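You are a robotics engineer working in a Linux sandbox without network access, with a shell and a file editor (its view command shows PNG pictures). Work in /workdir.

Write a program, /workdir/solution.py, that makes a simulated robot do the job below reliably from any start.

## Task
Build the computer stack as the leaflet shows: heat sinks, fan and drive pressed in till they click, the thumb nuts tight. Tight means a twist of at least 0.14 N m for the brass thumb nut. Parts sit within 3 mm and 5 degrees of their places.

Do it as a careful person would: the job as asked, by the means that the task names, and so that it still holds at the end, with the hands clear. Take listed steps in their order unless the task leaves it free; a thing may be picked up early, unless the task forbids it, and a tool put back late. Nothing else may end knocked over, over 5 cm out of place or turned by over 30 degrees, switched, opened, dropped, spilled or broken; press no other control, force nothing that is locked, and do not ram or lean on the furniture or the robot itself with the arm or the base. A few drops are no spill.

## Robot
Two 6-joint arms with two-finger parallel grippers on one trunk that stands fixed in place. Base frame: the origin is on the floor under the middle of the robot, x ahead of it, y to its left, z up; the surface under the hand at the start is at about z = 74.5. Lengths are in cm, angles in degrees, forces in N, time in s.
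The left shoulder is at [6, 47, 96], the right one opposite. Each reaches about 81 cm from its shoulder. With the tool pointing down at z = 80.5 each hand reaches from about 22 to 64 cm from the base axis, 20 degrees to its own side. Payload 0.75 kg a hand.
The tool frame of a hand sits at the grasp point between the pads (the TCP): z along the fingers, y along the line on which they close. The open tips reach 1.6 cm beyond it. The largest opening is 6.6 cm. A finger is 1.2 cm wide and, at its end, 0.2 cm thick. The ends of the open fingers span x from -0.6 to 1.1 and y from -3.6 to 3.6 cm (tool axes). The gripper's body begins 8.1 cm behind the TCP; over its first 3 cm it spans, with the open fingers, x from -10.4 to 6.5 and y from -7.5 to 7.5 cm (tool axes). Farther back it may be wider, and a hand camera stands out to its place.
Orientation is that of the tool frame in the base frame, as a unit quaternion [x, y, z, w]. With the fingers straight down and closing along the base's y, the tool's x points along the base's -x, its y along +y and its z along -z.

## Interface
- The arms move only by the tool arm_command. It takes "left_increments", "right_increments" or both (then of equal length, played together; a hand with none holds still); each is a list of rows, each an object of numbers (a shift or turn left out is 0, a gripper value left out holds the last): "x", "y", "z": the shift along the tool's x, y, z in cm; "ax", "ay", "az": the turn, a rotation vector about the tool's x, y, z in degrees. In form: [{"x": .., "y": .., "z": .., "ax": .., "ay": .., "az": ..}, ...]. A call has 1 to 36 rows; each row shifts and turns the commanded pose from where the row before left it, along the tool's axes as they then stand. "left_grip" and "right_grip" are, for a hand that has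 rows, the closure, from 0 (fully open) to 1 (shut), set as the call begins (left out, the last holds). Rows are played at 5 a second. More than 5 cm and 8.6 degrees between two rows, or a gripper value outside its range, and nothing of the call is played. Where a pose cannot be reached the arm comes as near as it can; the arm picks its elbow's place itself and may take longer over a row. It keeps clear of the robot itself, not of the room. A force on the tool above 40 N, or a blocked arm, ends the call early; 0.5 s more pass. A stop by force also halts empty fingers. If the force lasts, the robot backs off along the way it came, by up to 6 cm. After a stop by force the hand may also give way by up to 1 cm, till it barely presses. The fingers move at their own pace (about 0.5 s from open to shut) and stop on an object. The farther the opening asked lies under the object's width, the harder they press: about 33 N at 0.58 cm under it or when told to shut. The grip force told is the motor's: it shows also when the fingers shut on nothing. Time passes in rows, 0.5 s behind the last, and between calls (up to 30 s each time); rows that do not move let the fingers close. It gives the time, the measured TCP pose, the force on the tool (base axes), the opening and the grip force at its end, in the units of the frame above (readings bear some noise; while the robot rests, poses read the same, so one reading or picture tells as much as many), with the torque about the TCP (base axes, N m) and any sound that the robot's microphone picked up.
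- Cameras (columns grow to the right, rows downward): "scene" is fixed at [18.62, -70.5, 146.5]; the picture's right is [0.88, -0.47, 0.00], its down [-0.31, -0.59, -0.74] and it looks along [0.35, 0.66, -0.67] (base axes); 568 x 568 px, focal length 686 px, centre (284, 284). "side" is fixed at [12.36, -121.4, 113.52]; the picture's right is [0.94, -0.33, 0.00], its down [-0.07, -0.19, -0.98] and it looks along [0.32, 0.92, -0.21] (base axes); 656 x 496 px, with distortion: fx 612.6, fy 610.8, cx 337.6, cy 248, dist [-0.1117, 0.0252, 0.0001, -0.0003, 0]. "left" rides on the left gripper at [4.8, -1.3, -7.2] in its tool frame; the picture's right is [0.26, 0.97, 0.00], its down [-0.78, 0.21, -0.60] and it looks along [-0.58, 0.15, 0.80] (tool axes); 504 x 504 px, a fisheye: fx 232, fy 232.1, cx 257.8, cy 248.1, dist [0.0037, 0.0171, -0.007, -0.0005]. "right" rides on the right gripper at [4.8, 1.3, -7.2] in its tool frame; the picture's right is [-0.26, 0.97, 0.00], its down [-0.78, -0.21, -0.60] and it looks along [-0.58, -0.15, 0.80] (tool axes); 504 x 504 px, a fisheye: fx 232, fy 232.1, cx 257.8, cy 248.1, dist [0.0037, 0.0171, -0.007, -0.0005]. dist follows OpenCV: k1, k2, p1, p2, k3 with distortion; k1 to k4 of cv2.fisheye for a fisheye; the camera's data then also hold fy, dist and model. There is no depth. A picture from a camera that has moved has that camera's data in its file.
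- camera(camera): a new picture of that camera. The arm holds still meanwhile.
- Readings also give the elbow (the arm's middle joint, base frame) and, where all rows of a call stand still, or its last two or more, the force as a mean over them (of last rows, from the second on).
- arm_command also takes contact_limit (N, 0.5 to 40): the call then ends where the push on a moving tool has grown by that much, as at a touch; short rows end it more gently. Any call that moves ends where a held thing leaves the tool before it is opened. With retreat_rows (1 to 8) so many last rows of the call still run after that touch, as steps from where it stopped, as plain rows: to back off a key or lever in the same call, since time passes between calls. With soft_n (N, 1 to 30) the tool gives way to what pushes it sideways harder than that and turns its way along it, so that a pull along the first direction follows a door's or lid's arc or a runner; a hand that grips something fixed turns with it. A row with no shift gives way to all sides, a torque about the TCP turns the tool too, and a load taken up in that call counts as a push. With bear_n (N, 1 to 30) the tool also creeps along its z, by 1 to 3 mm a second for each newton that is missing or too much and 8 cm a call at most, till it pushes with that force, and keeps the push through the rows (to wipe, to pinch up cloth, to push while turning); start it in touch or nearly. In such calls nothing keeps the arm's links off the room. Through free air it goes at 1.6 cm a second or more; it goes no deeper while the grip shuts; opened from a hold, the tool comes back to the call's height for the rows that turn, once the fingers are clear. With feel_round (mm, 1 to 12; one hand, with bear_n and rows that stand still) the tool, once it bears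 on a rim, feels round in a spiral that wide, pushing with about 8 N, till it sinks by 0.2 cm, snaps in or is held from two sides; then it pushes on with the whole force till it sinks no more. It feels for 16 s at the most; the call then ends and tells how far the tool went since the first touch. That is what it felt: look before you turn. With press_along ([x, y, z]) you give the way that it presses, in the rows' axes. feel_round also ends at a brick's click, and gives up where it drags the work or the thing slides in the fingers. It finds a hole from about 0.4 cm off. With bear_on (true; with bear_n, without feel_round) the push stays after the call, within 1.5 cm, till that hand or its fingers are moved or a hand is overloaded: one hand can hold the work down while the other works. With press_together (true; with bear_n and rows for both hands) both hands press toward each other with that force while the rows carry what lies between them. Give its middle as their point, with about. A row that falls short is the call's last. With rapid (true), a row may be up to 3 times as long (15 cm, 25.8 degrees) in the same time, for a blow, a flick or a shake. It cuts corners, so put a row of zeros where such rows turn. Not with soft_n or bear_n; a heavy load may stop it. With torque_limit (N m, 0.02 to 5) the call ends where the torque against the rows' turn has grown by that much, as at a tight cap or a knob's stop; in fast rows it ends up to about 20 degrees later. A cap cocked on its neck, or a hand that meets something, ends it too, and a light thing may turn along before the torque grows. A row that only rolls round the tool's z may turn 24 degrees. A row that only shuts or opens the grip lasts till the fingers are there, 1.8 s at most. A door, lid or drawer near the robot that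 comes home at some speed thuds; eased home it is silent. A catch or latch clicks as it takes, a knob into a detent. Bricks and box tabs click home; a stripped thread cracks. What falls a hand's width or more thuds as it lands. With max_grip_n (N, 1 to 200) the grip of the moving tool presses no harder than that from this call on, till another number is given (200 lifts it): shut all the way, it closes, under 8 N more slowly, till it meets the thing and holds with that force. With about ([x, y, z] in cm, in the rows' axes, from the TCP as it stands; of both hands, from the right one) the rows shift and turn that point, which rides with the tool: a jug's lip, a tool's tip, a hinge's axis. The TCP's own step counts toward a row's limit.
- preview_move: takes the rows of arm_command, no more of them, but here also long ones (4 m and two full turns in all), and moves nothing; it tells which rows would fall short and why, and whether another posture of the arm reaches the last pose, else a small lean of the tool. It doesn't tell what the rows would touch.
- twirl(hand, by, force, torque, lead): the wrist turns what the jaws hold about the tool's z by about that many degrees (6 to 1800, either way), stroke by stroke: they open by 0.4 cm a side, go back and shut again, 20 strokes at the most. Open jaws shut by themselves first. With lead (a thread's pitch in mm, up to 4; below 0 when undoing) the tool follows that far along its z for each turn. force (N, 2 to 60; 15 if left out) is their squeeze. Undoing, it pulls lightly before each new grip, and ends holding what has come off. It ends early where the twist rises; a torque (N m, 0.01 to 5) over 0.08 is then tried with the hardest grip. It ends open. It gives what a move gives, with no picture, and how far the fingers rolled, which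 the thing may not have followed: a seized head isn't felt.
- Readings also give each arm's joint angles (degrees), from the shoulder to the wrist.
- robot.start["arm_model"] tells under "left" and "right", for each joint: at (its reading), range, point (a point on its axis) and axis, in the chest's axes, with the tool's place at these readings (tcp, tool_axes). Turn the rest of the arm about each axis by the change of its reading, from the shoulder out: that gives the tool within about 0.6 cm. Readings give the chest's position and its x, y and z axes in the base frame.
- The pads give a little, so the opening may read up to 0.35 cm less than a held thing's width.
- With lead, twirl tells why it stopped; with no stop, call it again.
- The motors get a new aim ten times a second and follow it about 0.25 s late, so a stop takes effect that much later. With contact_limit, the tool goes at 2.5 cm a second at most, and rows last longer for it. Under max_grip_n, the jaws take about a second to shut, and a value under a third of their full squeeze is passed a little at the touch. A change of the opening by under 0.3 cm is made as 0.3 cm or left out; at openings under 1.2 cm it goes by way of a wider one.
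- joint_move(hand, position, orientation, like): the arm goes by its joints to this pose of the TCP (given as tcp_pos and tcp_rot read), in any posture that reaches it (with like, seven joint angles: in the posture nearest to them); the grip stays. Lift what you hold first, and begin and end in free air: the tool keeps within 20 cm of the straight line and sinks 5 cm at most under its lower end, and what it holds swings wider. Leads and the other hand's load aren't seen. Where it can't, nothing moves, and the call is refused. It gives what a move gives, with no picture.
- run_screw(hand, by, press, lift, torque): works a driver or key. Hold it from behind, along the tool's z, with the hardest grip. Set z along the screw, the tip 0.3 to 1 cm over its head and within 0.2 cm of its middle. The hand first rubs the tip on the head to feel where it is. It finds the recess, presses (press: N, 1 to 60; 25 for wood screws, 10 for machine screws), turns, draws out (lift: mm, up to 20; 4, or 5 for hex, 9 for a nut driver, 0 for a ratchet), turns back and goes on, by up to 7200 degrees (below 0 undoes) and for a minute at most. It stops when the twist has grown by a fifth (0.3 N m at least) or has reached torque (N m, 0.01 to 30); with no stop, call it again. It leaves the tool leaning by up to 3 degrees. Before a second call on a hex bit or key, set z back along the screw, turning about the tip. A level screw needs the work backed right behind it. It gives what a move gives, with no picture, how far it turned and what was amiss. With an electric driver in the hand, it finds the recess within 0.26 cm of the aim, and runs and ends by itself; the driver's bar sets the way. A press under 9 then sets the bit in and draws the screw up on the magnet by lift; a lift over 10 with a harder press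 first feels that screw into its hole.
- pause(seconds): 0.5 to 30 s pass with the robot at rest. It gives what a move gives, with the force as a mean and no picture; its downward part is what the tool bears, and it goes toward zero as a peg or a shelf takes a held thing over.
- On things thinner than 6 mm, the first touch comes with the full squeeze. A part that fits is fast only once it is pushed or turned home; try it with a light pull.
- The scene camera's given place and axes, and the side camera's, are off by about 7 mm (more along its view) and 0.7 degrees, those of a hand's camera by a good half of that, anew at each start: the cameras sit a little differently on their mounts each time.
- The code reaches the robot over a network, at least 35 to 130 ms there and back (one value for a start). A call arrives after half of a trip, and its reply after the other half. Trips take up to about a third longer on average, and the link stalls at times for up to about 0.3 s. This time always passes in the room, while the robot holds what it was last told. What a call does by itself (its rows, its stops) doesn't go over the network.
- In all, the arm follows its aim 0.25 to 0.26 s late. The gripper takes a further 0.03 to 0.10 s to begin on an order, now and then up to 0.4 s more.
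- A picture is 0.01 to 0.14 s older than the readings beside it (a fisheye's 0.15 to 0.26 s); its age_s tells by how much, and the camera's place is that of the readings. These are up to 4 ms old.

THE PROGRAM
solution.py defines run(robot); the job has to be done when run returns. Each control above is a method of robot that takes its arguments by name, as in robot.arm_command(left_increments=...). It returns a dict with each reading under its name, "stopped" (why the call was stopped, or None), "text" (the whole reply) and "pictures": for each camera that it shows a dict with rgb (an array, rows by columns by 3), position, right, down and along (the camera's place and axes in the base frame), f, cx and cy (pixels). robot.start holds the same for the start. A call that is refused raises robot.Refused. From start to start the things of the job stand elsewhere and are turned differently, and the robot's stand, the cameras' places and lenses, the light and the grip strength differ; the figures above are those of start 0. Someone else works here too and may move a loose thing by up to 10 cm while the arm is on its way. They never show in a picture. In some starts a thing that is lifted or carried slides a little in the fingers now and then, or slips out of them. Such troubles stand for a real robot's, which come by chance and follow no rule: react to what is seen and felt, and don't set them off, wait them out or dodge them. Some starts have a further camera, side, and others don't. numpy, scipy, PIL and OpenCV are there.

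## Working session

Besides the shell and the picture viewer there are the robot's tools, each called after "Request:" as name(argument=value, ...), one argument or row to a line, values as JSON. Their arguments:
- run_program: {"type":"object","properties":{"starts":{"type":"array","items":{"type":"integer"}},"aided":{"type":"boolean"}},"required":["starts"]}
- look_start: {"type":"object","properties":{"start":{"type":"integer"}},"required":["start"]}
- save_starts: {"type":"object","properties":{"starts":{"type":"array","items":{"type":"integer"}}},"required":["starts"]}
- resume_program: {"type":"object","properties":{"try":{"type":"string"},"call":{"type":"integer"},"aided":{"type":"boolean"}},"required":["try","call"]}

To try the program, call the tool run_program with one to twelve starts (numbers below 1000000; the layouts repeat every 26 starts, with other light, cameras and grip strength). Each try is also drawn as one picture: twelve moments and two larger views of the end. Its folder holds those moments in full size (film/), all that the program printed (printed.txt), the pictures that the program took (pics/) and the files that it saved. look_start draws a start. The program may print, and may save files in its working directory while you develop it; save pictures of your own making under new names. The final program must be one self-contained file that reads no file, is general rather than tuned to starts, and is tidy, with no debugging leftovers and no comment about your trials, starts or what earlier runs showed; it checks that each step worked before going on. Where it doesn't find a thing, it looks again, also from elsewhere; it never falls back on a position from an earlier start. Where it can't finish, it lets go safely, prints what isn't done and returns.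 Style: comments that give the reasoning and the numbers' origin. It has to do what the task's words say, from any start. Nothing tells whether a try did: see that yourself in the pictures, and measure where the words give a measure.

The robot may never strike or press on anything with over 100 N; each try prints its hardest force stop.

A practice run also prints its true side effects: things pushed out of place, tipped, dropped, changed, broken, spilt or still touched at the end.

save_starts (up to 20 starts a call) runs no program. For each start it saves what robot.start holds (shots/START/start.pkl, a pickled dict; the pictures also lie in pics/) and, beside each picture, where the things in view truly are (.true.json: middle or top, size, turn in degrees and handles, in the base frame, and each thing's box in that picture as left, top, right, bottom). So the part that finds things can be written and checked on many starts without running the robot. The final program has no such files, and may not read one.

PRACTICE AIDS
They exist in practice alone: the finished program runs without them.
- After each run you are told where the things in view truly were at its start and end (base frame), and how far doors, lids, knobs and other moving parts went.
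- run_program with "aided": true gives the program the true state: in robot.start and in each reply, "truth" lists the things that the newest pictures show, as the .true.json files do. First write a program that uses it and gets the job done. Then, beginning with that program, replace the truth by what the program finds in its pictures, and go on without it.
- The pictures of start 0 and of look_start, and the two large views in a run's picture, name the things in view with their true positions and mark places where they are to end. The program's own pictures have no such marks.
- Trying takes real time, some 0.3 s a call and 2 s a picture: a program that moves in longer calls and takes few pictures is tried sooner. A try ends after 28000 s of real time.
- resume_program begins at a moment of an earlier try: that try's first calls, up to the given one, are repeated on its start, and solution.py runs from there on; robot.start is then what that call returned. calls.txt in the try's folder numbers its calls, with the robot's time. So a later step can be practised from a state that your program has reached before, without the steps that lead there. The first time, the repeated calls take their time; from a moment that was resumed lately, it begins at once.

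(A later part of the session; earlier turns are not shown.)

```bash
cd /workdir; cat src/b_picture.py
```

```text
# ---------------------------------------------------------------------------
# Pictures and the fitting of edge models
# ---------------------------------------------------------------------------

class Picture:
    """One camera picture, with its lens and the pixels that show the room."""

    rays_of_lens = {}

    def __init__(self, shot):
        self.rgb = np.asarray(shot["rgb"], np.float32)
        self.focal = np.array([shot["f"], shot.get("fy", shot["f"])])
        self.centre = np.array([shot["cx"], shot["cy"]])
        self.fisheye = shot.get("model") == "fisheye"
        self.dist = np.asarray(shot.get("dist", np.zeros(5)), float)
        axes = np.array([shot["right"], shot["down"], shot["along"]]).T
        self.told = pose(Rotation.from_matrix(axes).as_matrix(), shot["position"])
        self.smooth = cv2.GaussianBlur(self.rgb, (0, 0), 0.6)
        self.gradients = {}
        self.free = np.zeros(self.rgb.shape[:2], np.uint8)
        self.free[3:-3, 3:-3] = 1
        if self.fisheye:
            # The lens's image circle has a radius of a little over 260 px.
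            rows, columns = np.indices(self.free.shape)
            self.free[np.hypot(columns - self.centre[0], rows - self.centre[1]) > 254] = 0

    def _bend(self, angle):
        square, k = angle * angle, self.dist
        if self.fisheye:
            return 1 + square * (k[0] + square * (k[1] + square * (k[2] + square * k[3])))
        return 1 + square * (k[0] + square * (k[1] + square * k[4]))

    def project(self, points):
        """Pixels of points given in the camera's axes."""
        across = np.hypot(points[..., 0], points[..., 1]) + 1e-9
        angle = np.minimum(np.arctan2(across, points[..., 2]), 1.6 if self.fisheye else 0.9)
        if not self.fisheye:
            angle = np.tan(angle)
        scale = angle * self._bend(angle) / across
        return points[..., :2] * scale[..., None] * self.focal + self.centre

    def rays(self, pixels):
        """Unit rays of pixels in the camera's axes."""
        flat = (np.asarray(pixels, float) - self.centre) / self.focal
        radius = np.hypot(flat[..., 0], flat[..., 1]) + 1e-9
        angle = radius
        for _ in range(8):
            angle = radius / self._bend(angle)
        if not self.fisheye:
            angle = np.arctan(angle)
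        return np.concatenate([flat * (np.sin(angle) / radius)[..., None],
                               np.cos(angle)[..., None]], -1)

    def all_rays(self):
        lens = (*self.focal, *self.centre)
        if lens not in self.rays_of_lens:
            self.rays_of_lens[lens] = self.rays(np.indices(self.free.shape)[::-1].T.swapaxes(0, 1))
        return self.rays_of_lens[lens]

    def is_free(self, pixels):
        height, width = self.free.shape
        return self.free[np.clip(np.rint(pixels[..., 1]), 0, height - 1).astype(int),
                         np.clip(np.rint(pixels[..., 0]), 0, width - 1).astype(int)] > 0

    def cover(self, outline, margin=0):
        """Marks what lies in and near a polygon of pixels as hidden."""
        outline = np.rint(outline).astype(np.int32)
        cv2.fillPoly(self.free, [outline], 0)
        if margin:
            cv2.polylines(self.free, [outline], True, 0, 2 * margin)

    def colours(self, pixels):
        """Interpolated colours at a two-dimensional array of pixels."""
        return cv2.remap(self.smooth, pixels.astype(np.float32), None, cv2.INTER_CUBIC,
                         borderMode=cv2.BORDER_REPLICATE)

    def gradient(self, look):
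        """The steps over 2 px of a look's mix of colours, as complex numbers."""
        if look not in self.gradients:
            mix = np.float32(look if any(look) else 0.7 * BRIGHT)
            blurred = cv2.GaussianBlur(self.rgb @ mix, (0, 0), 1.0)
            right, down = (cv2.Sobel(blurred, -1, *order, scale=0.25) * self.free
                           for order in ((1, 0), (0, 1)))
            self.gradients[look] = (right + 1j * down).astype(np.complex64)
        return self.gradients[look]


# How the colour steps across an edge, going inward: weights of red, green and
# blue. EITHER takes any step.
BRIGHT = np.array([1, 1, 1]) / 3
DARK = -BRIGHT
WARM = np.array([0.55, 0.05, -0.6])
YELLOW = np.array([0.3, 0.3, -0.6])
PURPLE = np.array([0.4, -0.9, 0.5])
RED = np.array([0.6, -0.35, -0.25])
BLUE = np.array([-0.6, 0, 0.6])
EITHER = np.zeros(3)


class Model:
    """A thing's markings, its outlines and its solids, as points along edges.

    A marking's point has a tangent, a direction into the face whose look is
    known, that look, and a weight. Ridges and rods show only where they form
    the outline. The solids hide what lies behind them.
    """

    def __init__(self, step=0.25):
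        self.step = step
        self.points = np.zeros((0, 13))
        self.ridges = np.zeros((0, 16))
        self.rods = np.zeros((0, 9))
        self.solids = np.zeros((0, 7))

    def _add(self, points, tangents, inward, look, weight):
        block = np.zeros((len(points), 13))
        block[:, 0:3], block[:, 3:6], block[:, 6:9] = points, tangents, inward
        block[:, 9:12], block[:, 12] = look, weight
        self.points = np.vstack([self.points, block])

    def line(self, a, b, inward, look, weight=1.0, count=None):
        a, b = np.array(a, float), np.array(b, float)
        count = count or max(2, round(length(b - a) / self.step))
        along = (np.arange(count) + 0.5)[:, None] / count
        self._add(a + along * (b - a), unit(b - a), inward, look, weight)

    def rectangle(self, x, y, z, half_x, half_y, look, corner=0.08, weight=1.0):
        for side in (-1, 1):
            self.line((x - half_x + corner, y + side * half_y, z),
                      (x + half_x - corner, y + side * half_y, z), (0, -side, 0), look, weight)
            self.line((x + side * half_x, y - half_y + corner, z),
                      (x + side * half_x, y + half_y - corner, z), (-side, 0, 0), look, weight)

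    def circle(self, x, y, z, radius, look, count=16, weight=1.0):
        angles = np.arange(count) * 2 * np.pi / count
        outward = np.c_[np.cos(angles), np.sin(angles), np.zeros(count)]
        self._add(outward * radius + (x, y, z), np.cross(UP, outward), -outward, look, weight)

    def rod(self, x, y, low, high, radius, look, count=8, weight=1.0):
        for z in low + (np.arange(count) + 0.5) / count * (high - low):
            for side in (-1, 1):
                self.rods = np.vstack([self.rods, [x, y, z, radius, side, *look, weight]])

    def _ridge(self, points, normal, other_normal, look):
        block = np.ones((len(points), 16))
        block[:, 0:3], block[:, 3:6] = points, unit(np.cross(normal, other_normal))
        block[:, 6:9], block[:, 9:12], block[:, 12:15] = normal, other_normal, look
        self.ridges = np.vstack([self.ridges, block])

    def box(self, half_x, half_y, height, look, corner=0.0, teeth=(0, 0)):
        """A block on the origin with its outline.

        Its upright edges may be rounded, and the edges of its top along x and y may
        be the tips of so many pins or fins, each 0.2 cm wide.
        """
        half, axes = np.array([half_x, half_y, height / 2]), np.eye(3)
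        for along, first, second in ((0, 1, 2), (1, 0, 2), (2, 0, 1))[:2 if corner else 3]:
            for a, b in product((axes[first], -axes[first]), (axes[second], -axes[second])):
                count = max(2, round(2 * half[along] / self.step))
                run = np.linspace(-1, 1, count) * (half[along] - corner - 0.1)
                if b[2] > 0 and teeth[along]:
                    run = np.linspace(run[0], run[-1], teeth[along]).repeat(2)
                self._ridge(run[:, None] * axes[along] + (a + b + UP) * half, a, b, look)
        self.block(0, 0, 0, height, half_x, half_y)

    def tube(self, radius, bore, height, look, top_look, bore_weight=0.7):
        angles = np.arange(24) * np.pi / 12
        outward = np.c_[np.cos(angles), np.sin(angles), np.zeros(24)]
        for z, normal, end in ((0, -UP, look), (height, UP, top_look)):
            self._ridge(outward * radius + z * UP, outward, normal, end)
            self.circle(0, 0, z, bore, DARK, count=14, weight=bore_weight)
        self.rod(0, 0, 0.1, height - 0.1, radius, look, count=round(height / self.step))
        self.drum(0, 0, 0, height, radius)

    def block(self, x, y, low, high, half_x, half_y):
        self.solids = np.vstack([self.solids, [x, y, low, high, half_x, half_y, 0]])

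    def drum(self, x, y, low, high, radius):
        self.solids = np.vstack([self.solids, [x, y, low, high, radius, radius, 1]])

    def include(self, other, x=0.0, y=0.0, z=0.0, weight=1.0):
        """Adds another model at an offset; with weight 0 it only hides."""
        self.solids = np.vstack([self.solids, other.solids + [x, y, z, z, 0, 0, 0]])
        if weight:
            for name in ("points", "ridges", "rods"):
                more = getattr(other, name).copy()
                more[:, :3] += x, y, z
                more[:, -1] *= weight
                setattr(self, name, np.vstack([getattr(self, name), more]))

    def corners(self):
        """For each solid, points whose convex hull it is."""
        square = np.array([(-1, -1), (1, -1), (1, 1), (-1, 1)])
        ring = np.c_[np.cos(np.arange(12) * np.pi / 6), np.sin(np.arange(12) * np.pi / 6)]
        for x, y, low, high, half_x, half_y, is_round in self.solids:
            rim = (ring if is_round else square) * (half_x, half_y) + (x, y)
            yield np.vstack([np.c_[rim, np.full(len(rim), z)] for z in (low, high)])

    def hides(self, points, eye, swell=-0.02):
        """Which points the solids (grown by swell) hide from the eye."""
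        if not len(self.solids):
            return np.zeros(len(points), bool)
        x, y, low, high, half_x, half_y, is_round = self.solids.T
        start = points[:, None] - np.c_[x, y, (low + high) / 2]
        way = (eye - points + 1e-9)[:, None]
        half = np.c_[half_x, half_y, (high - low) / 2] + swell
        first, second = (-half - start) / way, (half - start) / way
        enter = np.minimum(first, second).max(-1)
        leave = np.maximum(first, second).min(-1)
        square = (way[..., :2] ** 2).sum(-1)
        nearest = -(start[..., :2] * way[..., :2]).sum(-1) / square
        room = half[:, 0] ** 2 - (start[..., :2] ** 2).sum(-1) + nearest ** 2 * square
        chord = np.where(room > 0, np.sqrt(np.abs(room) / square), -1)
        enter = np.where(is_round, np.maximum(enter, nearest - chord), enter)
        leave = np.where(is_round, np.minimum(leave, nearest + chord), leave)
        return ((leave > enter) & (leave > 0) & (enter < 1)).any(1)

    def all_edges(self, eye):
        rods = self.rods
        toward = np.c_[eye[:2] - rods[:, :2], np.zeros(len(rods))]
        sine = np.minimum(rods[:, 3:4] / (np.linalg.norm(toward, axis=1)[:, None] + 1e-9), 1)
        outward = unit(toward) * sine + (np.cross(UP, unit(toward)) * rods[:, 4:5]
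                                         * np.sqrt(1 - sine ** 2))
        outline = np.c_[rods[:, :3] + outward * rods[:, 3:4], np.tile(UP, (len(rods), 1)),
                        -outward, rods[:, 5:9]]
        ridges, view = self.ridges, eye - self.ridges[:, :3]
        turning = (view * ridges[:, 6:9]).sum(1) * (view * ridges[:, 9:12]).sum(1) < 0
        return np.vstack([self.points, outline,
                          np.c_[ridges[:, :6], -ridges[:, 6:9] - ridges[:, 9:12],
                                ridges[:, 12:15], ridges[:, 15] * turning]])


class Sighting:
    """The edges of a model that a picture should show at a given pose."""

    def __init__(self, picture, model, in_camera, covers=()):
        edges = model.all_edges(inverse(in_camera)[:3, 3])
        points = apply(in_camera, edges[:, :3])
        pixels = picture.project(points)
        along = picture.project(points + 0.01 * edges[:, 3:6] @ in_camera[:3, :3].T) - pixels
        inward = picture.project(points + 0.01 * edges[:, 6:9] @ in_camera[:3, :3].T) - pixels
        normals = unit(along)[:, ::-1] * (-1, 1)
        normals *= np.where((normals * inward).sum(1) < 0, -1, 1)[:, None]
        shown = ~model.hides(edges[:, :3], inverse(in_camera)[:3, 3])
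        # An edge that points at the camera (within 12 degrees) has no usable direction.
        shown &= np.abs((unit(points) * (edges[:, 3:6] @ in_camera[:3, :3].T)).sum(1)) < 0.978
        self.whole = edges[shown, 12].sum()
        shown &= picture.is_free(pixels) & (edges[:, 12] > 0)
        for other, other_in_camera in covers:
            to_other = inverse(other_in_camera)
            shown &= ~other.hides(apply(to_other, points), to_other[:3, 3], swell=0.1)
        self.picture, self.shown = picture, shown
        self.points, self.pixels, self.normals = points[shown], pixels[shown], normals[shown]
        self.looks, self.weights = edges[shown, 9:12], edges[shown, 12]

    def slopes(self, pivot):
        """How the pixels move with a twist along and about the pivot's axes."""
        arm = self.points - pivot[:3, 3]
        moves = [np.broadcast_to(axis, arm.shape) for axis in pivot[:3, :3].T]
        moves += [np.cross(axis, arm) for axis in pivot[:3, :3].T]
        return np.stack([(self.picture.project(self.points + 1e-4 * move) - self.pixels) / 1e-4
                         for move in moves], -1)

    def match(self, reach):
        """The offset in px to the best edge along each normal, and its step."""
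        offsets = np.arange(-reach - 1.5, reach + 1.51, 0.5)
        line = self.pixels[:, None] + offsets[:, None] * self.normals[:, None]
        beside = self.normals[:, None, ::-1] * (-1, 1)
        profile = sum(self.picture.colours(line + k * beside) for k in (-1, 0, 1)) / 3
        changes, either = profile[:, 4:] - profile[:, :-4], ~self.looks.any(1)
        steps = (changes @ self.looks[..., None])[..., 0]
        steps[either] = 0.4 * np.linalg.norm(changes[either], axis=-1)
        offsets, inner = offsets[3:-3], steps[:, 1:-1]
        peaks = (inner >= steps[:, :-2]) & (inner > steps[:, 2:]) & (inner > 0)
        # A near edge is preferred to a stronger one farther off.
        merit = peaks * np.sqrt(np.abs(inner)) * np.exp(-0.5 * (offsets / reach) ** 2)
        best, each = merit.argmax(1), np.arange(len(merit))
        before, top, after = (steps[each, best + k] for k in range(3))
        fine = 0.25 * (after - before) / np.maximum(2 * top - before - after, 1e-6)
        return offsets[best] + np.clip(fine, -0.5, 0.5), top * (merit[each, best] > 0)

    def scores(self, moves):
        """How well the edges agree with the picture after each of many pixel moves.

        A point scores up to 1 where the colour steps across the edge as it
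        should and not along it, so clutter scores little.
        """
        height, width = self.picture.free.shape
        pixels = (self.pixels[:, None] + moves + 0.5).astype(np.int32)
        index = pixels[..., 1].clip(0, height - 1) * width + pixels[..., 0].clip(0, width - 1)
        total = 0
        for look in set(map(tuple, self.looks)):
            chosen = (self.looks == look).all(1)
            normals = (self.normals[chosen] @ (1, -1j)).astype(np.complex64)
            steps = self.picture.gradient(look).take(index[chosen]) * normals[:, None]
            across = np.abs(steps.real) if not any(look) else steps.real
            total += self.weights[chosen] @ (np.maximum(across, 0.3 * across) / (
                np.sqrt(across ** 2 + 4 * steps.imag ** 2) + 8))
        return total


class Fit:
    """A model's pose in a picture, found from a guess and its uncertainty.

    The doubt is the covariance of a twist in the model's own axes.
    """

    def __init__(self, picture, model, guess, doubt, covers=()):
        self.picture, self.model, self.covers = picture, model, covers
        self.guess, self.doubt, self.prior = squared_up(guess), doubt, np.linalg.inv(doubt)
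        self.twist, self.covariance = np.zeros(6), doubt
        self.support = self.found = self.expected = 0.0

    @property
    def pose(self):
        return self.guess @ from_twist(self.twist)

    def sighting(self):
        sighting = Sighting(self.picture, self.model, self.pose, self.covers)
        return sighting, sighting.slopes(self.guess @ shift(*self.twist[:3]))

    def candidates(self, count):
        """The best scores and twists on a grid, some 2 px fine, over the three widest doubts."""
        sighting, slopes = self.sighting()
        if len(slopes) < 6:
            return [(0.0, self.twist)]
        root = np.linalg.cholesky(self.doubt)
        pixel_moves = (slopes @ root).reshape(-1, 6)
        rates, ways = np.linalg.eigh(pixel_moves.T @ pixel_moves / len(slopes))
        halves = np.minimum(np.rint(2.5 * np.sqrt(rates[3:]) / 2.0), (4, 14, 14)).astype(int)
        grid = np.stack(np.meshgrid(*[np.arange(-half, half + 1) * 2.5 / max(half, 1)
                                      for half in halves], indexing="ij"), -1)
        twists = grid.reshape(-1, 3) @ (root @ ways[:, 3:]).T
        scores = np.concatenate([
            sighting.scores((slopes @ part.T).transpose(0, 2, 1))
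            for part in np.array_split(twists, 1 + len(twists) // 1000)]).reshape(grid.shape[:3])
        tops = np.flatnonzero(scores == ndimage.maximum_filter(scores, 3, mode="nearest"))
        return [(scores.flat[top], twists[top])
                for top in tops[np.argsort(-scores.flat[tops])][:count]]

    def refine(self, reaches=(3, 2, 2, 1.5)):
        for reach in reaches:
            sighting, slopes = self.sighting()
            if len(slopes) < 6:
                self.support = self.found = self.expected = 0.0
                return self
            offsets, steps = sighting.match(reach)
            slopes = np.einsum("nk,nkj->nj", sighting.normals, slopes)
            # Steps of under some 6 grey levels drown in the grain. Neighbouring points
            # share their errors, so each counts as if it were good to 0.7 px only.
            trust = sighting.weights * steps ** 2 / (steps ** 2 + 60)
            change = np.zeros(6)
            for width in (reach, reach / 2, max(reach / 4, 0.5)):
                misses = offsets - slopes @ change
                weights = trust / (1 + (misses / width) ** 2) ** 2 / 0.7 ** 2
                information = (slopes.T * weights) @ slopes + self.prior
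                change = np.linalg.solve(
                    information, (slopes.T * weights) @ offsets - self.prior @ self.twist)
            self.twist = self.twist + change
        self.covariance = np.linalg.inv(information)
        self.expected = sighting.weights.sum()
        self.found = trust @ np.exp(-0.5 * ((offsets - slopes @ change) / 0.6) ** 2)
        self.support = self.found / self.expected
        return self

    @property
    def surprise(self):
        """The squared distance from the guess, in standard deviations."""
        return self.twist @ self.prior @ self.twist

    @property
    def merit(self):
        return self.found - 0.25 * self.expected - 0.5 * self.surprise

    def search(self, count=3):
        """Refines the best grid candidates and keeps the one that fits best."""
        results = []
        for _, twist in self.candidates(count):
            self.twist = twist
            self.refine((4, 3, 2))
            results.append((self.merit, self.twist))
        self.twist = max(results, key=lambda result: result[0])[1]
        return self.refine((2, 1.5))
```

```bash
cd /workdir; cat src/e_map.py src/f_finder.py
```

```text
# ---------------------------------------------------------------------------
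# The map: where the things are and how the arms err, in one Kalman filter
# ---------------------------------------------------------------------------

# How far the joints' readings may be off, from the shoulder to the wrist. The task gives
# 2 to 6 degrees at the fingertips; fits show that the two rolling joints bring most of it.
OFFSET_DOUBT = np.array([1.5, 0.4, 0.4, 3.0, 0.8, 3.0]) * DEG


class View:
    """A picture from a hand's camera, with the fingers marked as hiding the room."""

    def __init__(self, arm, shot):
        self.arm, self.read_joints = arm, arm.joints - arm.offsets
        self.load = arm.load
        self.picture = picture = Picture(shot)
        to_camera, shares = inverse(arm.mount), np.linspace(0, 1, 5)[:, None]
        for hull in finger_hulls(arm.opening):
            points = hull[:, None, None] + (hull[None, :, None] - hull[:, None, None]) * shares
            pixels = picture.project(apply(to_camera, points.reshape(-1, 3)))
            picture.cover(cv2.convexHull(pixels.astype(np.float32))[:, 0], margin=2)
        # The gripper's body fills the picture from 72 degrees off the fingers' direction.
        picture.free[picture.all_rays() @ arm.mount[2, :3] < 0.3] = 0

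    @property
    def tool(self):
        return self.arm.forward(self.read_joints + self.arm.offsets)[0]

    @property
    def camera(self):
        return self.tool @ self.arm.mount

    def pixels(self, points):
        return self.picture.project(apply(inverse(self.camera), points))


class Thing:
    """The frame or a loose part, with its true pose in the base frame."""

    def __init__(self, kind, model, where):
        self.kind, self.model, self.pose = kind, model, where
        self.radius = length(kind.size) / 2
        self.misses = self.setbacks = 0   # views that didn't show it; failed tries to take it
        self.tried = []                   # the tool's poses in those tries
        self.found_from = self.middle     # the camera's place when it was first seen

    @property
    def middle(self):
        return apply(self.pose, self.kind.size[2] / 2 * UP)

    @property
    def height(self):
        return self.kind.height(upward(self.pose))

    @property
    def upright(self):
        return upward(self.pose)[2] > 0

    @property
    def lying(self):
        return upward(self.pose)[2] == 0

    @property
    def on_table(self):
        """Whether it rests on the table itself rather than on the peg plate or the rack."""
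        return self.middle[2] - self.height / 2 < TABLE + 0.3


class Load:
    """A thing in the fingers, with its pose in the tool's axes."""

    def __init__(self, thing, where, width):
        self.kind, self.model, self.width = thing.kind, thing.model, width
        kind = self.kind
        # A round part's axes are chosen to suit the fingers, and either end of a tube is its top.
        renamed = np.eye(3)
        if not kind.period:
            renamed = about_z(heading(where[1] if abs(where[1, 2]) < 0.7 else thing.pose[2]))
        if kind in SPACERS and where[2, 2] > 0:
            renamed = renamed @ DOWN
        where = where @ kind.turned(renamed)
        self.origin = Thing(kind, self.model, thing.pose @ kind.turned(renamed))   # as it lay
        # The closing fingers square the part and bring it to their middle.
        face = np.abs(where[1, :3]).argmax()
        across = where[:3, face] * np.sign(where[1, face])
        held = apply(where, (-0.95, -2.1, 1.0) if kind is MAIN else kind.size[2] / 2 * UP)
        square = pose(swing(across, (0, 1, 0)))
        self.pose = shift(held[0], 0, held[2]) @ square @ shift(*-held) @ where

    @property
    def lean(self):
        return angle_between(self.pose[:3, 2], -UP)

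    @property
    def sits_well(self):
        """Whether it can be built in as it is held. A nut must lie on the wrist's axis."""
        if self.kind is NUT:
            return self.lean < 4 and abs(self.pose[0, 3]) < 0.25
        return self.lean < (35 if self.kind in BOARDS else 9)

    def inspect(self, view):
        """Measures how the thing sits in the fingers. It may have slid or turned there."""
        mount, best = view.arm.mount, None
        for doubt in (spread([0.08, 0.05, 0.07], [1.0, 1.5, 1.0]),
                      spread([0.3, 0.06, 0.3], [2, 6, 2]), spread([0.6, 0.08, 0.6], [3, 14, 3])):
            fit = Fit(view.picture, self.model, inverse(mount) @ self.pose,
                      in_own_axes(doubt, self.pose)).search()
            if best is None or fit.merit > best.merit + 0.08 * best.expected:
                best = fit
        NOTE("load", self.kind.name, best, to_twist(mount @ best.pose @ inverse(self.pose)), (mount @ best.pose)[:3, 3])  #DEV
        if best.support > 0.33:
            self.pose = mount @ best.pose
        return best.support > 0.33


class Map:
    """Twelve unknowns for each arm (joint offsets, camera mount) and six for each thing."""

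    def __init__(self, arms):
        self.arms, self.things = list(arms), []
        # The fingers fix the camera's mount to 0.2 mm at their tips, but less well its turn.
        own = block_diag(np.diag(OFFSET_DOUBT ** 2), spread(0.02, 0.25))
        self.covariance = block_diag(*[own] * len(self.arms))

    def _slot(self, thing):
        first = 12 * len(self.arms) + 6 * self.things.index(thing)
        return slice(first, first + 6)

    def add(self, thing, doubt):
        self.things.append(thing)
        self.covariance = block_diag(self.covariance, in_own_axes(doubt, thing.pose))
        return thing

    def remove(self, thing):
        slot = self._slot(thing)
        self.covariance = np.delete(np.delete(self.covariance, slot, 0), slot, 1)
        self.things.remove(thing)

    def loosen(self, thing, doubt):
        slot = self._slot(thing)
        self.covariance[slot, slot] += in_own_axes(doubt, thing.pose)

    def height_doubt(self, thing):
        up, slot = np.r_[thing.pose[2, :3], 0, 0, 0], self._slot(thing)
        return np.sqrt(up @ self.covariance[slot, slot] @ up)

    def _slopes(self, view, thing):
        """How the thing's twist, as the camera sees it, depends on the unknowns."""
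        tool, jacobian = view.arm.forward(view.read_joints + view.arm.offsets)
        causes = np.c_[jacobian, block_diag(tool[:3, :3], tool[:3, :3])]
        causes[:3] += np.cross(causes[3:].T, thing.pose[:3, 3] - tool[:3, 3]).T
        slopes = np.zeros((6, len(self.covariance)))
        first = 12 * self.arms.index(view.arm)
        slopes[:, first:first + 12] = -block_diag(*[thing.pose[:3, :3].T] * 2) @ causes
        slopes[:, self._slot(thing)] = np.eye(6)
        return slopes

    def fit(self, view, thing, covers=(), more=np.zeros((6, 6))):
        """A fit that is to search as widely as the map doubts the thing's pose, and more."""
        slopes, to_camera = self._slopes(view, thing), inverse(view.camera)
        # The calibrated arm still errs by 0.3 mm and 0.1 degrees from picture to picture.
        scatter = 0.03 + 0.1 * DEG * max(length(apply(to_camera, thing.middle)) - 10, 0)
        doubt = slopes @ self.covariance @ slopes.T + spread(scatter, 0.12)
        doubt += in_own_axes(more, thing.pose)
        if thing.kind in SMALL_PARTS:
            # Blur changes a small part's apparent size, and so its distance, by some 3 percent.
            ray = inverse(to_camera @ thing.pose)[:3, 3]
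            doubt[:3, :3] += 0.03 ** 2 * np.outer(ray, ray)
        covers = [(model, to_camera @ where) for model, where in covers]
        return Fit(view.picture, thing.model, to_camera @ thing.pose, doubt, covers)

    def accept(self, view, thing, fit):
        """Takes what the fit has learnt into all the unknowns."""
        gain = self.covariance @ self._slopes(view, thing).T @ fit.prior
        change = gain @ fit.twist
        self.covariance -= gain @ (fit.doubt - fit.covariance) @ gain.T
        self.covariance = (self.covariance + self.covariance.T) / 2
        for arm, part in zip(self.arms, change[:12 * len(self.arms)].reshape(-1, 12)):
            arm.offsets = arm.offsets + part[:6]
            arm.mount = squared_up(from_twist(part[6:]) @ arm.mount)
        for each in self.things:
            each.pose = squared_up(each.pose @ from_twist(change[self._slot(each)]))
# ---------------------------------------------------------------------------
# Finding things that are not on the map yet
# ---------------------------------------------------------------------------

RACK = 1.2   # the height on which the long boards wait


def disc(radius):
    size = 2 * max(round(radius), 1) + 1
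    return cv2.getStructuringElement(cv2.MORPH_ELLIPSE, (size, size))


def grown(mask, radius):
    return cv2.dilate(mask.astype(np.uint8), disc(radius)) > 0


def closed(mask, radius):
    return cv2.morphologyEx(mask.astype(np.uint8), cv2.MORPH_CLOSE, disc(radius)) > 0


def opened(mask, radius):
    return cv2.morphologyEx(mask.astype(np.uint8), cv2.MORPH_OPEN, disc(radius)) > 0


def fill_hull(image, pixels, value=1):
    hull = cv2.convexHull(np.clip(pixels, -5000, 5000).astype(np.float32))
    cv2.fillConvexPoly(image, np.rint(hull * 16).astype(np.int32), value, shift=4)
    return image


class Overhead:
    """A view redrawn as a camera in its place would see it looking straight down.

    Columns run along the base's x and rows along its y. The pixels are sorted
    into classes by their colour relative to the grey table's.
    """

    HALF, FOCAL = 300, 210.0   # to 55 degrees from the vertical, about as fine as the fisheye

    def __init__(self, view, floor=None):
        self.view, self.camera = view, view.camera
        self.eye = self.camera[:3, 3]
        self.scale = self.FOCAL / (self.eye[2] - TABLE)
        grid = np.indices((2 * self.HALF,) * 2, np.float32)[::-1].transpose(1, 2, 0)
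        rays = np.dstack([grid - self.HALF, np.full(grid.shape[:2], -self.FOCAL, np.float32)])
        source = view.picture.project(rays @ self.camera[:3, :3].astype(np.float32))
        self.free = view.picture.is_free(source)
        ground = self.places(grid, 0)
        rgb = view.picture.colours(source).clip(1, 255)
        if view.arm.tint is None:
            # The middle of the table's near side, where the first picture is taken.
            middle = np.abs(ground[..., :2] - (36, 5)).max(-1) < 12
            view.arm.tint = np.median(rgb[self.free & middle], 0)
        hue, saturation, value = cv2.split(cv2.cvtColor(rgb / view.arm.tint, cv2.COLOR_RGB2HSV))
        self.hue = wrap(hue)
        self.grey = self.free & (saturation < 0.13)
        # The white leaflet, which stands beyond x = 56, mustn't set the measure of brightness.
        table = self.grey & (ground[..., 0] < 56)
        self.value = value = value / np.median(value[table | ~table.any()])
        # Shadows are wide and soft, so darkness is judged against a median over 14 cm.
        coarse = (np.where(self.free, value, 1)[::5, ::5].clip(0, 1.1) * 200).astype(np.uint8)
        around = cv2.resize(cv2.medianBlur(coarse, min(2 * int(1.4 * self.scale) + 1, 61)),
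                            value.shape) / 200
        coloured = self.free & (saturation > 0.27) & (saturation * value > 0.12)
        self.classes = {name: coloured & (self.hue > low) & (self.hue <= high)
                        for name, low, high in (("warm", 12, 72), ("red", -18, 12),
                                                ("blue", -170, -125), ("purple", -110, -35))}
        self.classes["dark"] = self.free & (value < 0.62 * around) & ~coloured
        if floor:
            # It is also dark beyond the table's edge.
            self.classes["dark"] &= at_cells(floor.top, ground)
        self.slope = np.dstack([cv2.Sobel(np.log(value + 0.15), -1, *order, scale=1 / 8)
                                for order in ((1, 0), (0, 1))]) * opened(self.free, 2)[..., None]
        self.steepness = np.linalg.norm(self.slope, axis=-1)
        self.classes["striped"] = self._striped() & ~coloured
        self.bare = self._bare()

    def pixels(self, points):
        below = np.maximum(self.eye[2] - points[..., 2:], 1)
        return self.HALF + self.FOCAL * (points[..., :2] - self.eye[:2]) / below

    def places(self, pixels, height):
        """Where the pixels' rays meet a level above the table."""
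        flat = (pixels - self.HALF) / self.FOCAL * (self.eye[2] - TABLE - height) + self.eye[:2]
        return np.concatenate([flat, np.full_like(flat[..., :1], TABLE + height)], -1)

    def _striped(self):
        """Fields of parallel lines, such as the panel's slots."""
        x, y = (self.slope / (self.steepness[..., None] + 0.02)).transpose(2, 0, 1)
        xx, xy, yy = (cv2.GaussianBlur(product, (0, 0), 0.35 * self.scale)
                      for product in (x * x, x * y, y * y))
        aligned = np.hypot(xx - yy, 2 * xy)
        return opened((aligned > 0.6 * (xx + yy)) & (aligned > 0.2), 1.1 * self.scale)

    def _bare(self):
        """Large even areas of the table's colour.

        The white peg plate is too bright for it, or in a shadow, brighter than the table beside it.
        """
        even = self.grey & (cv2.blur(self.steepness, (3, 3)) < 0.035)
        _, labels, stats, _ = cv2.connectedComponentsWithStats(opened(even, 1).astype(np.uint8))
        sizes, bare = stats[1:, cv2.CC_STAT_AREA], np.zeros_like(even)
        square = np.ones((int(3 * self.scale),) * 2, np.uint8)
        for label in 1 + np.argsort(-sizes)[:np.count_nonzero(sizes > 40 * self.scale ** 2)]:
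            area = labels == label
            inner, outer = (mask & (cv2.dilate(other.astype(np.uint8), square) > 0)
                            for mask, other in ((area, bare), (bare, area)))
            stands_out = inner.any() and outer.any() and (
                np.median(self.value[inner]) > 1.14 * np.median(self.value[outer]))
            if 0.5 < np.median(self.value[area]) < 1.2 and not stands_out:
                bare |= area
        return bare

    def silhouette(self, model, where):
        image = np.zeros(self.free.shape, np.uint8)
        for corners in model.corners():
            fill_hull(image, self.pixels(apply(where, corners)))
        return image > 0

    def blobs(self, kind, hidden):
        """The patches of a kind's class, closed over the gaps that fins and sockets leave."""
        gap = 0.6 if kind in (MAIN, ADDON) else 0.25
        mask = opened(closed(self.classes[kind.colour] & ~hidden, gap * self.scale), 1)
        count, labels, stats, _ = cv2.connectedComponentsWithStats(mask.astype(np.uint8))
        return [Blob(self, labels == label) for label in range(1, count)
                if stats[label, cv2.CC_STAT_AREA] > 0.8 * self.scale ** 2]


class Blob:
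    """A patch of one class in an overhead view."""

    def __init__(self, overhead, mask):
        self.overhead, self.mask = overhead, mask
        self.pixels = cv2.findNonZero(mask.astype(np.uint8))[:, 0].astype(np.float32)
        self.hue = np.median(overhead.hue[mask])
        self.hull = cv2.convexHull(self.pixels)[:, 0]
        self.area = cv2.contourArea(self.hull) / overhead.scale ** 2

    def rectangle(self, height):
        """The middle, heading, length and width of the rectangle round it on a level."""
        flat = self.overhead.places(self.hull, height)[:, :2].astype(np.float32)
        middle, sides, angle = cv2.minAreaRect(flat)
        return (np.r_[middle, TABLE + height], angle + 90 * (sides[1] > sides[0]),
                max(sides), min(sides))

    def overlap(self, model, where, visible):
        """Shared over joint area of its hull and a model's visible silhouette."""
        shape = self.overhead.silhouette(model, where)
        own = fill_hull(np.zeros(shape.shape, np.uint8), self.hull) > 0
        if np.count_nonzero(shape & visible) < 0.7 * np.count_nonzero(shape):
            return 0.0
        return np.count_nonzero(shape & own & visible) / np.count_nonzero((shape | own) & visible)


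def frame_guesses(blob):
    """The orange stripe is 13.2 x 0.7 cm; the plate lies to either side of it."""
    middle, yaw, long, wide = blob.rectangle(PLATE_TOP)
    if not (8 < long < 16 and wide < 3):
        return []
    # Brass studs may widen the blob, but most of its pixels are the stripe's.
    along = pose(about_z(yaw), middle)
    across = apply(inverse(along), blob.overhead.places(blob.pixels, PLATE_TOP))[:, 1]
    return [along @ pose(about_z(flip), (0, np.median(across), 0)) @ shift(0, 3.645, -PLATE_TOP)
            for flip in (0, 180)]


def leanings(tilt):
    """The rotations by an angle about eight level axes."""
    return [turn(about_z(way) @ (tilt * DEG, 0, 0)) for way in range(0, 360, 45 if tilt else 360)]


def board_guesses(kind, blob, tilt):
    """The purple board shows whole, the panel by its field of slots (7.3 x 3.3 cm)."""
    middle, yaw, long, wide = blob.rectangle(max(RACK, 5.5 * np.sin(tilt * DEG)))
    longs, wides = ((9, 15), (4.5, 8)) if kind is ADDON else ((5, 14), (2.2, 7.5))
    if not (longs[0] < long < longs[1] and wides[0] < wide < wides[1]):
        return []
    return [pose(about_z(yaw + flip) @ leaning, middle)
            for flip in range(0, kind.period, 180) for leaning in leanings(tilt)]


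def main_guesses(blob, tilt):
    """The main board may lean on something, and may form one blob with a dark neighbour."""
    level = max(0.6, 3.3 * np.sin(tilt * DEG))
    middle, yaw, long, wide = blob.rectangle(level + 0.3)
    if not (6.5 < long < 16 and 3.8 < wide < 12):
        return []
    return [pose(about_z(yaw + spin) @ leaning, middle - 0.3 * UP)
            for spin in range(0, 360, 18) for leaning in leanings(tilt)]


def part_guesses(kind, blob, visible, up=UP, tilt=0):
    """The resting poses whose silhouettes cover the blob best, if they do so well."""
    rest = swing(up, UP)
    width, depth, height = np.abs(rest) @ kind.size
    if not (0.5 * width * depth < blob.area
            < 1.3 * (width * depth + 1.5 * height * np.hypot(width, depth))):
        return []
    moments = cv2.moments(blob.hull)
    middle = blob.overhead.places(np.array([moments["m10"], moments["m01"]]) / moments["m00"],
                                  (height + width * np.sin(tilt * DEG)) / 2)
    guesses = [kind.placed(about_z(yaw) @ leaning @ rest, middle) for leaning in leanings(tilt)
               for yaw in range(0, max(kind.period, 1) if up[2] else 180, 10)]
    overlaps = np.array([blob.overlap(kind.model, guess, visible) for guess in guesses])
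    return [guesses[k] for k in np.argsort(-overlaps)[:12 if tilt else 1] if overlaps[k] > 0.55]


def best_fit(overhead, model, guesses, doubt):
    """The best fit from among some guesses, or None."""
    to_camera = inverse(overhead.camera)
    fits = [Fit(overhead.view.picture, model, to_camera @ guess, in_own_axes(doubt, guess))
            for guess in guesses]
    if len(fits) > 6:
        fits = sorted(fits, key=lambda fit: -fit.candidates(1)[0][0])[:6]
    return max((fit.search() for fit in fits), key=lambda fit: fit.merit, default=None)


def recognise(kind, model, blob, visible, upset):
    """The best fit of a kind to a blob, or None. An upset part may lie on its side or aslant."""
    if not kind.hues[0] <= blob.hue <= kind.hues[1]:
        return None
    if kind is FRAME:
        rounds, doubt = [frame_guesses(blob)], spread([1.0, 0.3, 0.5], [3, 3, 2])
    elif kind is MAIN:
        rounds, doubt = [main_guesses(blob, tilt) for tilt in (0, 15, 30)], spread(0.6, [6, 6, 4])
    elif kind in BOARDS:
        rounds = [board_guesses(kind, blob, tilt) for tilt in (0, 11, 22, 35)]
        doubt = spread([0.8, 0.4, 0.8], [4, 4, 4])
    else:
        rests = [(UP, 0), (AXES[0], 0)] + [(UP, 24)] * (kind in (FAN, DRIVE))
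        rounds = (part_guesses(kind, blob, visible, *rest) for rest in rests[:3 if upset else 1])
        doubt = spread(0.25, [2.5, 2.5, 7])
    # The likelier poses come first, and a later one has to fit clearly better.
    best = None
    for guesses in rounds:
        fit = best_fit(blob.overhead, model, guesses, doubt)
        if fit and (best is None or fit.support > best.support + 0.1):
            best = fit
        if best and best.support > 0.62:
            break
    return best
```

```bash
cd /workdir; cat src/g_scene.py
```

```text
# ---------------------------------------------------------------------------
# The scene: the table's top and the things on it
# ---------------------------------------------------------------------------

CELL = 0.25
GRID = np.dstack([*np.meshgrid(np.arange(16, 92, CELL), np.arange(-56, 72, CELL))])
NOWHERE = np.zeros(GRID.shape[:2], bool)
NUDGE = spread([0.6, 0.6, 0.02], [0.1, 0.1, 5])


def cells(points):
    return (np.asarray(points)[..., :2] - GRID[0, 0]) / CELL


def at_cells(layer, points):
    index = np.clip(np.rint(cells(points)), 0, np.array(layer.shape[1::-1]) - 1).astype(int)
    return layer[index[..., 1], index[..., 0]]


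def raise_heights(heights, model, where):
    """Enters a model's solids into a layer of heights above the table."""
    for corners in model.corners():
        corners = apply(where, corners)
        first = np.maximum(np.floor(cells(corners).min(0)), 0).astype(int)
        last = np.ceil(cells(corners).max(0)).astype(int) + 1
        window = heights[first[1]:max(last[1], 0), first[0]:max(last[0], 0)]
        if window.size:
            inside = fill_hull(np.zeros(window.shape, np.uint8), cells(corners) - first)
            np.maximum(window, inside * (corners[:, 2].max() - TABLE), out=window)
    return heights


def footprint(thing):
    return raise_heights(np.zeros(NOWHERE.shape, np.float32), thing.model, thing.pose) > 0


class Floor:
    """Where the table is bare, how far this work place reaches and what else stands on it."""

    def __init__(self, views, things):
        bare, white, yellow = np.zeros((3, *GRID.shape[:2]), bool)
        for overhead in map(Overhead, views):
            bare |= self.on_grid(overhead, overhead.bare)
            white |= self.on_grid(overhead, overhead.grey & (overhead.value > 1.2))
            yellow |= self.on_grid(overhead, overhead.classes["warm"])
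        leaflet = self._leaflet(bare, white)
        # Yellow tape bounds the work place. It ends 2.5 cm short of the table's edge.
        pieces = ndimage.label(opened(bare & ~yellow & (leaflet == 0), 1.6 / CELL))[0]
        before_robot = pieces[np.abs(GRID - (38, 5)).max(-1) < 12]
        own = np.isin(pieces, before_robot[before_robot > 0])
        own = fill_hull(np.zeros(own.shape, np.uint8), cells(GRID[own])) > 0
        self.top = fill_hull(np.zeros(own.shape, np.uint8), cells(GRID[pieces > 0])) > 0
        self.top &= ~grown(~self.top, 0.5 / CELL)
        self.station = grown(own, 3.5 / CELL) & (leaflet < 1)
        for thing in things:
            if thing.on_table:
                bare |= grown(footprint(thing), 1.0 / CELL)
        # Whatever else covers the table is the rack or the peg plate, 1.5 cm high at most.
        covered = opened(~np.where(own, bare, closed(bare | yellow, 0.75 / CELL)), 0.3 / CELL)
        # The robot keeps its hands off its stand, up to x = 18.5 and 9.8 cm over the table.
        stand = 9.8 * (GRID[..., 0] < 18.5)
        self.own, self.heights = own, np.max([1.5 * covered, leaflet, stand], 0).astype(np.float32)

    def clear(self, area):
        """Frees an area that has turned out to hold nothing but things of the map."""
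        self.heights[area & (self.heights == 1.5)] = 0

    def block(self, place):
        """Enters something unknown that has been felt at a place."""
        near = np.linalg.norm(GRID - place[:2], axis=-1) < 1.5
        self.heights[near] = np.maximum(self.heights[near], 1.6)

    def shows(self, place, eye):
        """Whether a place of this work place is in sight. The leaflet's drawings pass for parts."""
        ray = np.linspace(place, eye, 40)
        behind = at_cells(self.heights, ray) > np.maximum(ray[:, 2] - TABLE, 2)
        return at_cells(self.station, place) and not behind.any()

    def patches(self):
        """The middles of covered areas that have the size of a small part."""
        labels, count = ndimage.label((self.heights > 0) & self.station)
        areas = [GRID[labels == label] for label in range(1, count + 1)]
        return [np.r_[area.mean(0), TABLE] for area in areas if 1 < len(area) * CELL ** 2 < 30]

    @staticmethod
    def on_grid(overhead, layer):
        source = overhead.pixels(np.dstack([GRID, np.full(GRID.shape[:2], TABLE)]))
        return cv2.remap(layer.astype(np.uint8), source.astype(np.float32), None,
                         cv2.INTER_NEAREST) > 0

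    @staticmethod
    def _leaflet(bare, white):
        """The heights of the leaflet: 42 cm wide and 28 high, rising at up to 70 degrees.

        Its foot is the line with bare table before it and white paper behind it.
        """
        offsets = np.dstack([*np.meshgrid(*[np.arange(-92, 93) * CELL] * 2)])
        best = (-np.inf,)
        for yaw in np.arange(-40, 41, 2.5):
            depth, across = (offsets @ about_z(yaw)[:2, :2]).transpose(2, 0, 1)
            before, behind = ((np.abs(across) < 21) & (np.abs(depth - middle) < 0.75)
                              for middle in (-0.75, 0.75))
            score = sum(cv2.filter2D(layer.astype(np.float32), -1, kernel.astype(np.float32),
                                     borderType=cv2.BORDER_CONSTANT)
                        for layer, kernel in ((bare, before - 1.0 * behind), (white, behind)))
            score[GRID[..., 0] < 45] = 0
            best = max(best, (score.max(), yaw, score.argmax()))
        _, yaw, cell = best
        depth, across = ((GRID - GRID.reshape(-1, 2)[cell]) @ about_z(yaw)[:2, :2]).T
        return (np.clip(2.7 * (depth + 0.3), 0, 28) * (np.abs(across) < 23)).T


class Scene:
    """Keeps the map up to date from the views."""

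    def __init__(self, arms):
        self.map, self.floor = Map(arms), None
        self.models = {kind: kind.model for kind in KINDS}
        self.frame_was = None       # its middle, as it was last known
        self.upset = set(SPACERS)   # the kinds of which one may have fallen over
        self.set_built(0)

    def set_built(self, count):
        """Takes the parts of so many steps into the frame's model."""
        self.built, self.models[FRAME] = count, frame_model()
        self.loose = {kind: kind.count for kind in KINDS}
        for kind, place, _ in STEPS[:count]:
            self.models[FRAME].include(kind.model, *place)
            self.loose[kind] -= 1
        for frame in self.all_of(FRAME):
            frame.model = self.models[FRAME]

    def all_of(self, *kinds):
        return [thing for thing in self.map.things if thing.kind in kinds]

    def lacks(self, kind):
        """Whether a loose thing of this kind isn't on the map."""
        return sum(not thing.misses for thing in self.all_of(kind)) < self.loose[kind]

    def frame_is_lost(self):
        return self.frame_was is not None and self.lacks(FRAME)

    def covers(self, view, place, radius, but=None):
        """The things that may hide some of a ball from the camera."""
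        eye = view.camera[:3, 3]
        found = [(view.load.model, view.tool @ view.load.pose)] if view.load else []
        for thing in self.map.things:
            share = np.clip((thing.middle - eye) @ unit(place - eye), 0, length(place - eye))
            gap = length(eye + share * unit(place - eye) - thing.middle)
            if thing is not but and gap < radius + thing.radius:
                found.append((thing.model, thing.pose))
        return found

    def track(self, view, thing):
        """Finds a known thing again. Returns None if too little of it can show in the view."""
        covers = self.covers(view, thing.middle, thing.radius, thing)
        # The boards have 0.45 mm of play on the posts, which passes for a tilt of the frame.
        play = spread(0, [0.3, 0.3, 0]) * (thing.kind is FRAME and self.built > 0)
        fit = self.map.fit(view, thing, covers, play)
        sighting = fit.sighting()[0]
        if sighting.weights.sum() < min(0.5 * sighting.whole, 70):
            return None
        fit.search()
        found = fit.support > (0.35 if thing.kind is NUT else 0.42) and fit.surprise < 16
        if not found or fit.support < 0.6:
            # It may have been nudged, which mustn't be taken for an error of the arm.
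            wider = self.map.fit(view, thing, covers, play + NUDGE).search()
            if wider.support > (fit.support + 0.1 if found else 0.55) and (
                    wider.surprise < (40 if thing.kind is FRAME else 16)):
                self.map.loosen(thing, NUDGE)
                fit, found = wider, True
                NOTE("nudged", thing.kind.name, fit, fit.twist)  #DEV
        NOTE("track", thing.kind.name, fit, found)  #DEV
        if found:
            self.map.accept(view, thing, fit)
        thing.misses = 0 if found else thing.misses + 1
        return bool(found)

    def update(self, view, search=False, reach=40):
        """Tracks the things in view, the large first, as they correct the camera's pose best.

        If one is missing, or on request, the view is searched for things not on the map.
        """
        eye = view.camera[:3, 3]
        for frame in self.all_of(FRAME):
            self.frame_was = frame.middle
        for thing in sorted(self.map.things, key=lambda thing: -thing.radius):
            if length(thing.middle - eye) < reach and self.track(view, thing) is False:
                search = True
        if search:
            self.discover(view)

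    def confirm(self, view, thing):
        """Whether a close view shows the thing about where the map has it."""
        thing.misses += 1
        self.update(view, reach=max(24, length(thing.middle - view.camera[:3, 3]) + 1))
        return not thing.misses and thing in self.map.things

    def _forget(self, overhead):
        """A missed thing stays an obstacle until its place is seen bare or it is found anew."""
        for thing in [thing for thing in self.map.things if thing.misses]:
            shape = overhead.silhouette(thing.model, thing.pose)
            if not self.lacks(thing.kind) or (
                    np.count_nonzero(overhead.bare & shape) > 0.75 * np.count_nonzero(shape)):
                self.map.remove(thing)

    def discover(self, view):
        """Adds the things to the map that the view shows and the map lacks."""
        overhead = Overhead(view, self.floor)
        hidden = np.zeros_like(overhead.free)
        for thing in self.map.things:
            if not thing.misses:
                hidden |= overhead.silhouette(thing.model, thing.pose)
        if view.load:
            hidden |= overhead.silhouette(view.load.model, view.tool @ view.load.pose)
        for kind in KINDS:
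            if not self.loose[kind] or (kind.count == 1 and not self.lacks(kind)):
                continue
            for blob in overhead.blobs(kind, grown(hidden, 0.2 * overhead.scale)):
                place = overhead.places(blob.hull.mean(0), 1.0)
                if not self.floor.shows(place, overhead.eye):
                    continue
                visible = overhead.free & ~hidden
                fit = recognise(kind, self.models[kind], blob, visible, kind in self.upset)
                if fit is None:
                    continue
                where = overhead.camera @ fit.pose
                overlap = blob.overlap(kind.model, where, visible)
                NOTE("new", kind.name, fit, overlap, blob.hue, where[:3, 3])  #DEV
                # Shadows that pass for parts reach about 0.55 in support and 0.65 in overlap.
                if fit.support < (max(0.5, 1.35 - overlap) if kind in SMALL_PARTS else 0.55):
                    continue
                hidden |= overhead.silhouette(fit.model, where)
                if fit.expected > 0.7 * fit.sighting()[0].whole:
                    self._enter(view, overhead, kind, fit)
                    if kind.count == 1:
                        break
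        self._forget(overhead)
        self.floor.clear(Floor.on_grid(overhead, overhead.bare))

    def _enter(self, view, overhead, kind, fit):
        """Puts a newly found thing on the map, resting as it must."""
        where, eye = view.camera @ fit.pose, view.camera[:3, 3]
        shape = overhead.silhouette(kind.model, overhead.camera @ fit.pose)
        foot = overhead.pixels((overhead.camera @ fit.pose)[:3, 3])
        ring = cv2.circle(np.zeros(shape.shape, np.uint8), np.rint(foot).astype(int).tolist(),
                          round((length(kind.size[:2]) / 2 + 0.8) * overhead.scale), 1, -1) > 0
        ring &= overhead.free & ~grown(shape, 0.5 * overhead.scale)
        share = np.count_nonzero(overhead.bare & ring) / max(ring.sum(), 1)
        NOTE("ring", kind.name, share)  #DEV
        thing, up = Thing(kind, fit.model, where), upward(where)
        thing.found_from = eye
        if kind is MAIN or angle_between((overhead.camera @ fit.guess)[:3, :3] @ up, UP) > 5:
            # It may lean on anything.
            doubt = spread([3, 3, 1], 15)
        else:
            # The height that it rests on, and how sure that is. With little bare table round its
            # foot, a part may stand on the peg plate (0.6 cm high) or just beside it.
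            level, unsure = (RACK, 0.8) if kind in BOARDS else (0, 0.02) if (
                kind is FRAME or share > 0.7) else (0.6, 0.2) if share < 0.05 else (0.3, 0.3)
            ray, drop = thing.middle - eye, TABLE + level + thing.height / 2 - eye[2]
            thing.pose = kind.placed(swing(where[:3, :3] @ up, UP) @ where[:3, :3],
                                     eye + ray * drop / ray[2])
            tilt = 3.0 if kind in BOARDS else 0.2
            doubt = spread([3, 3, unsure], [tilt, tilt, 15])
        for lost in [lost for lost in self.map.things if lost.misses]:
            if (lost.kind is kind or lost.kind in SMALL_PARTS) and (
                    length(lost.middle - thing.middle) < 1.5):
                self.map.remove(lost)
        self.map.add(thing, doubt)
        again = self.map.fit(view, thing)
        again.twist = to_twist(inverse(again.guess) @ fit.pose)
        self.map.accept(view, thing, again.refine())
        if thing.on_table:
            self.floor.clear(grown(footprint(thing), 1.0 / CELL))

    def take_in(self, views):
        """Maps the table and everything on it from a round of views."""
        self.floor = Floor(views, [])
        for view in views:
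            self.update(view, search=True)
            view.picture.gradients.clear()
        # The things have shown how the arms err, so the floor now comes out truer.
        self.floor = Floor(views, self.map.things)
        for thing in list(self.map.things):
            if not self.floor.shows(thing.middle, thing.found_from):
                self.map.remove(thing)
```

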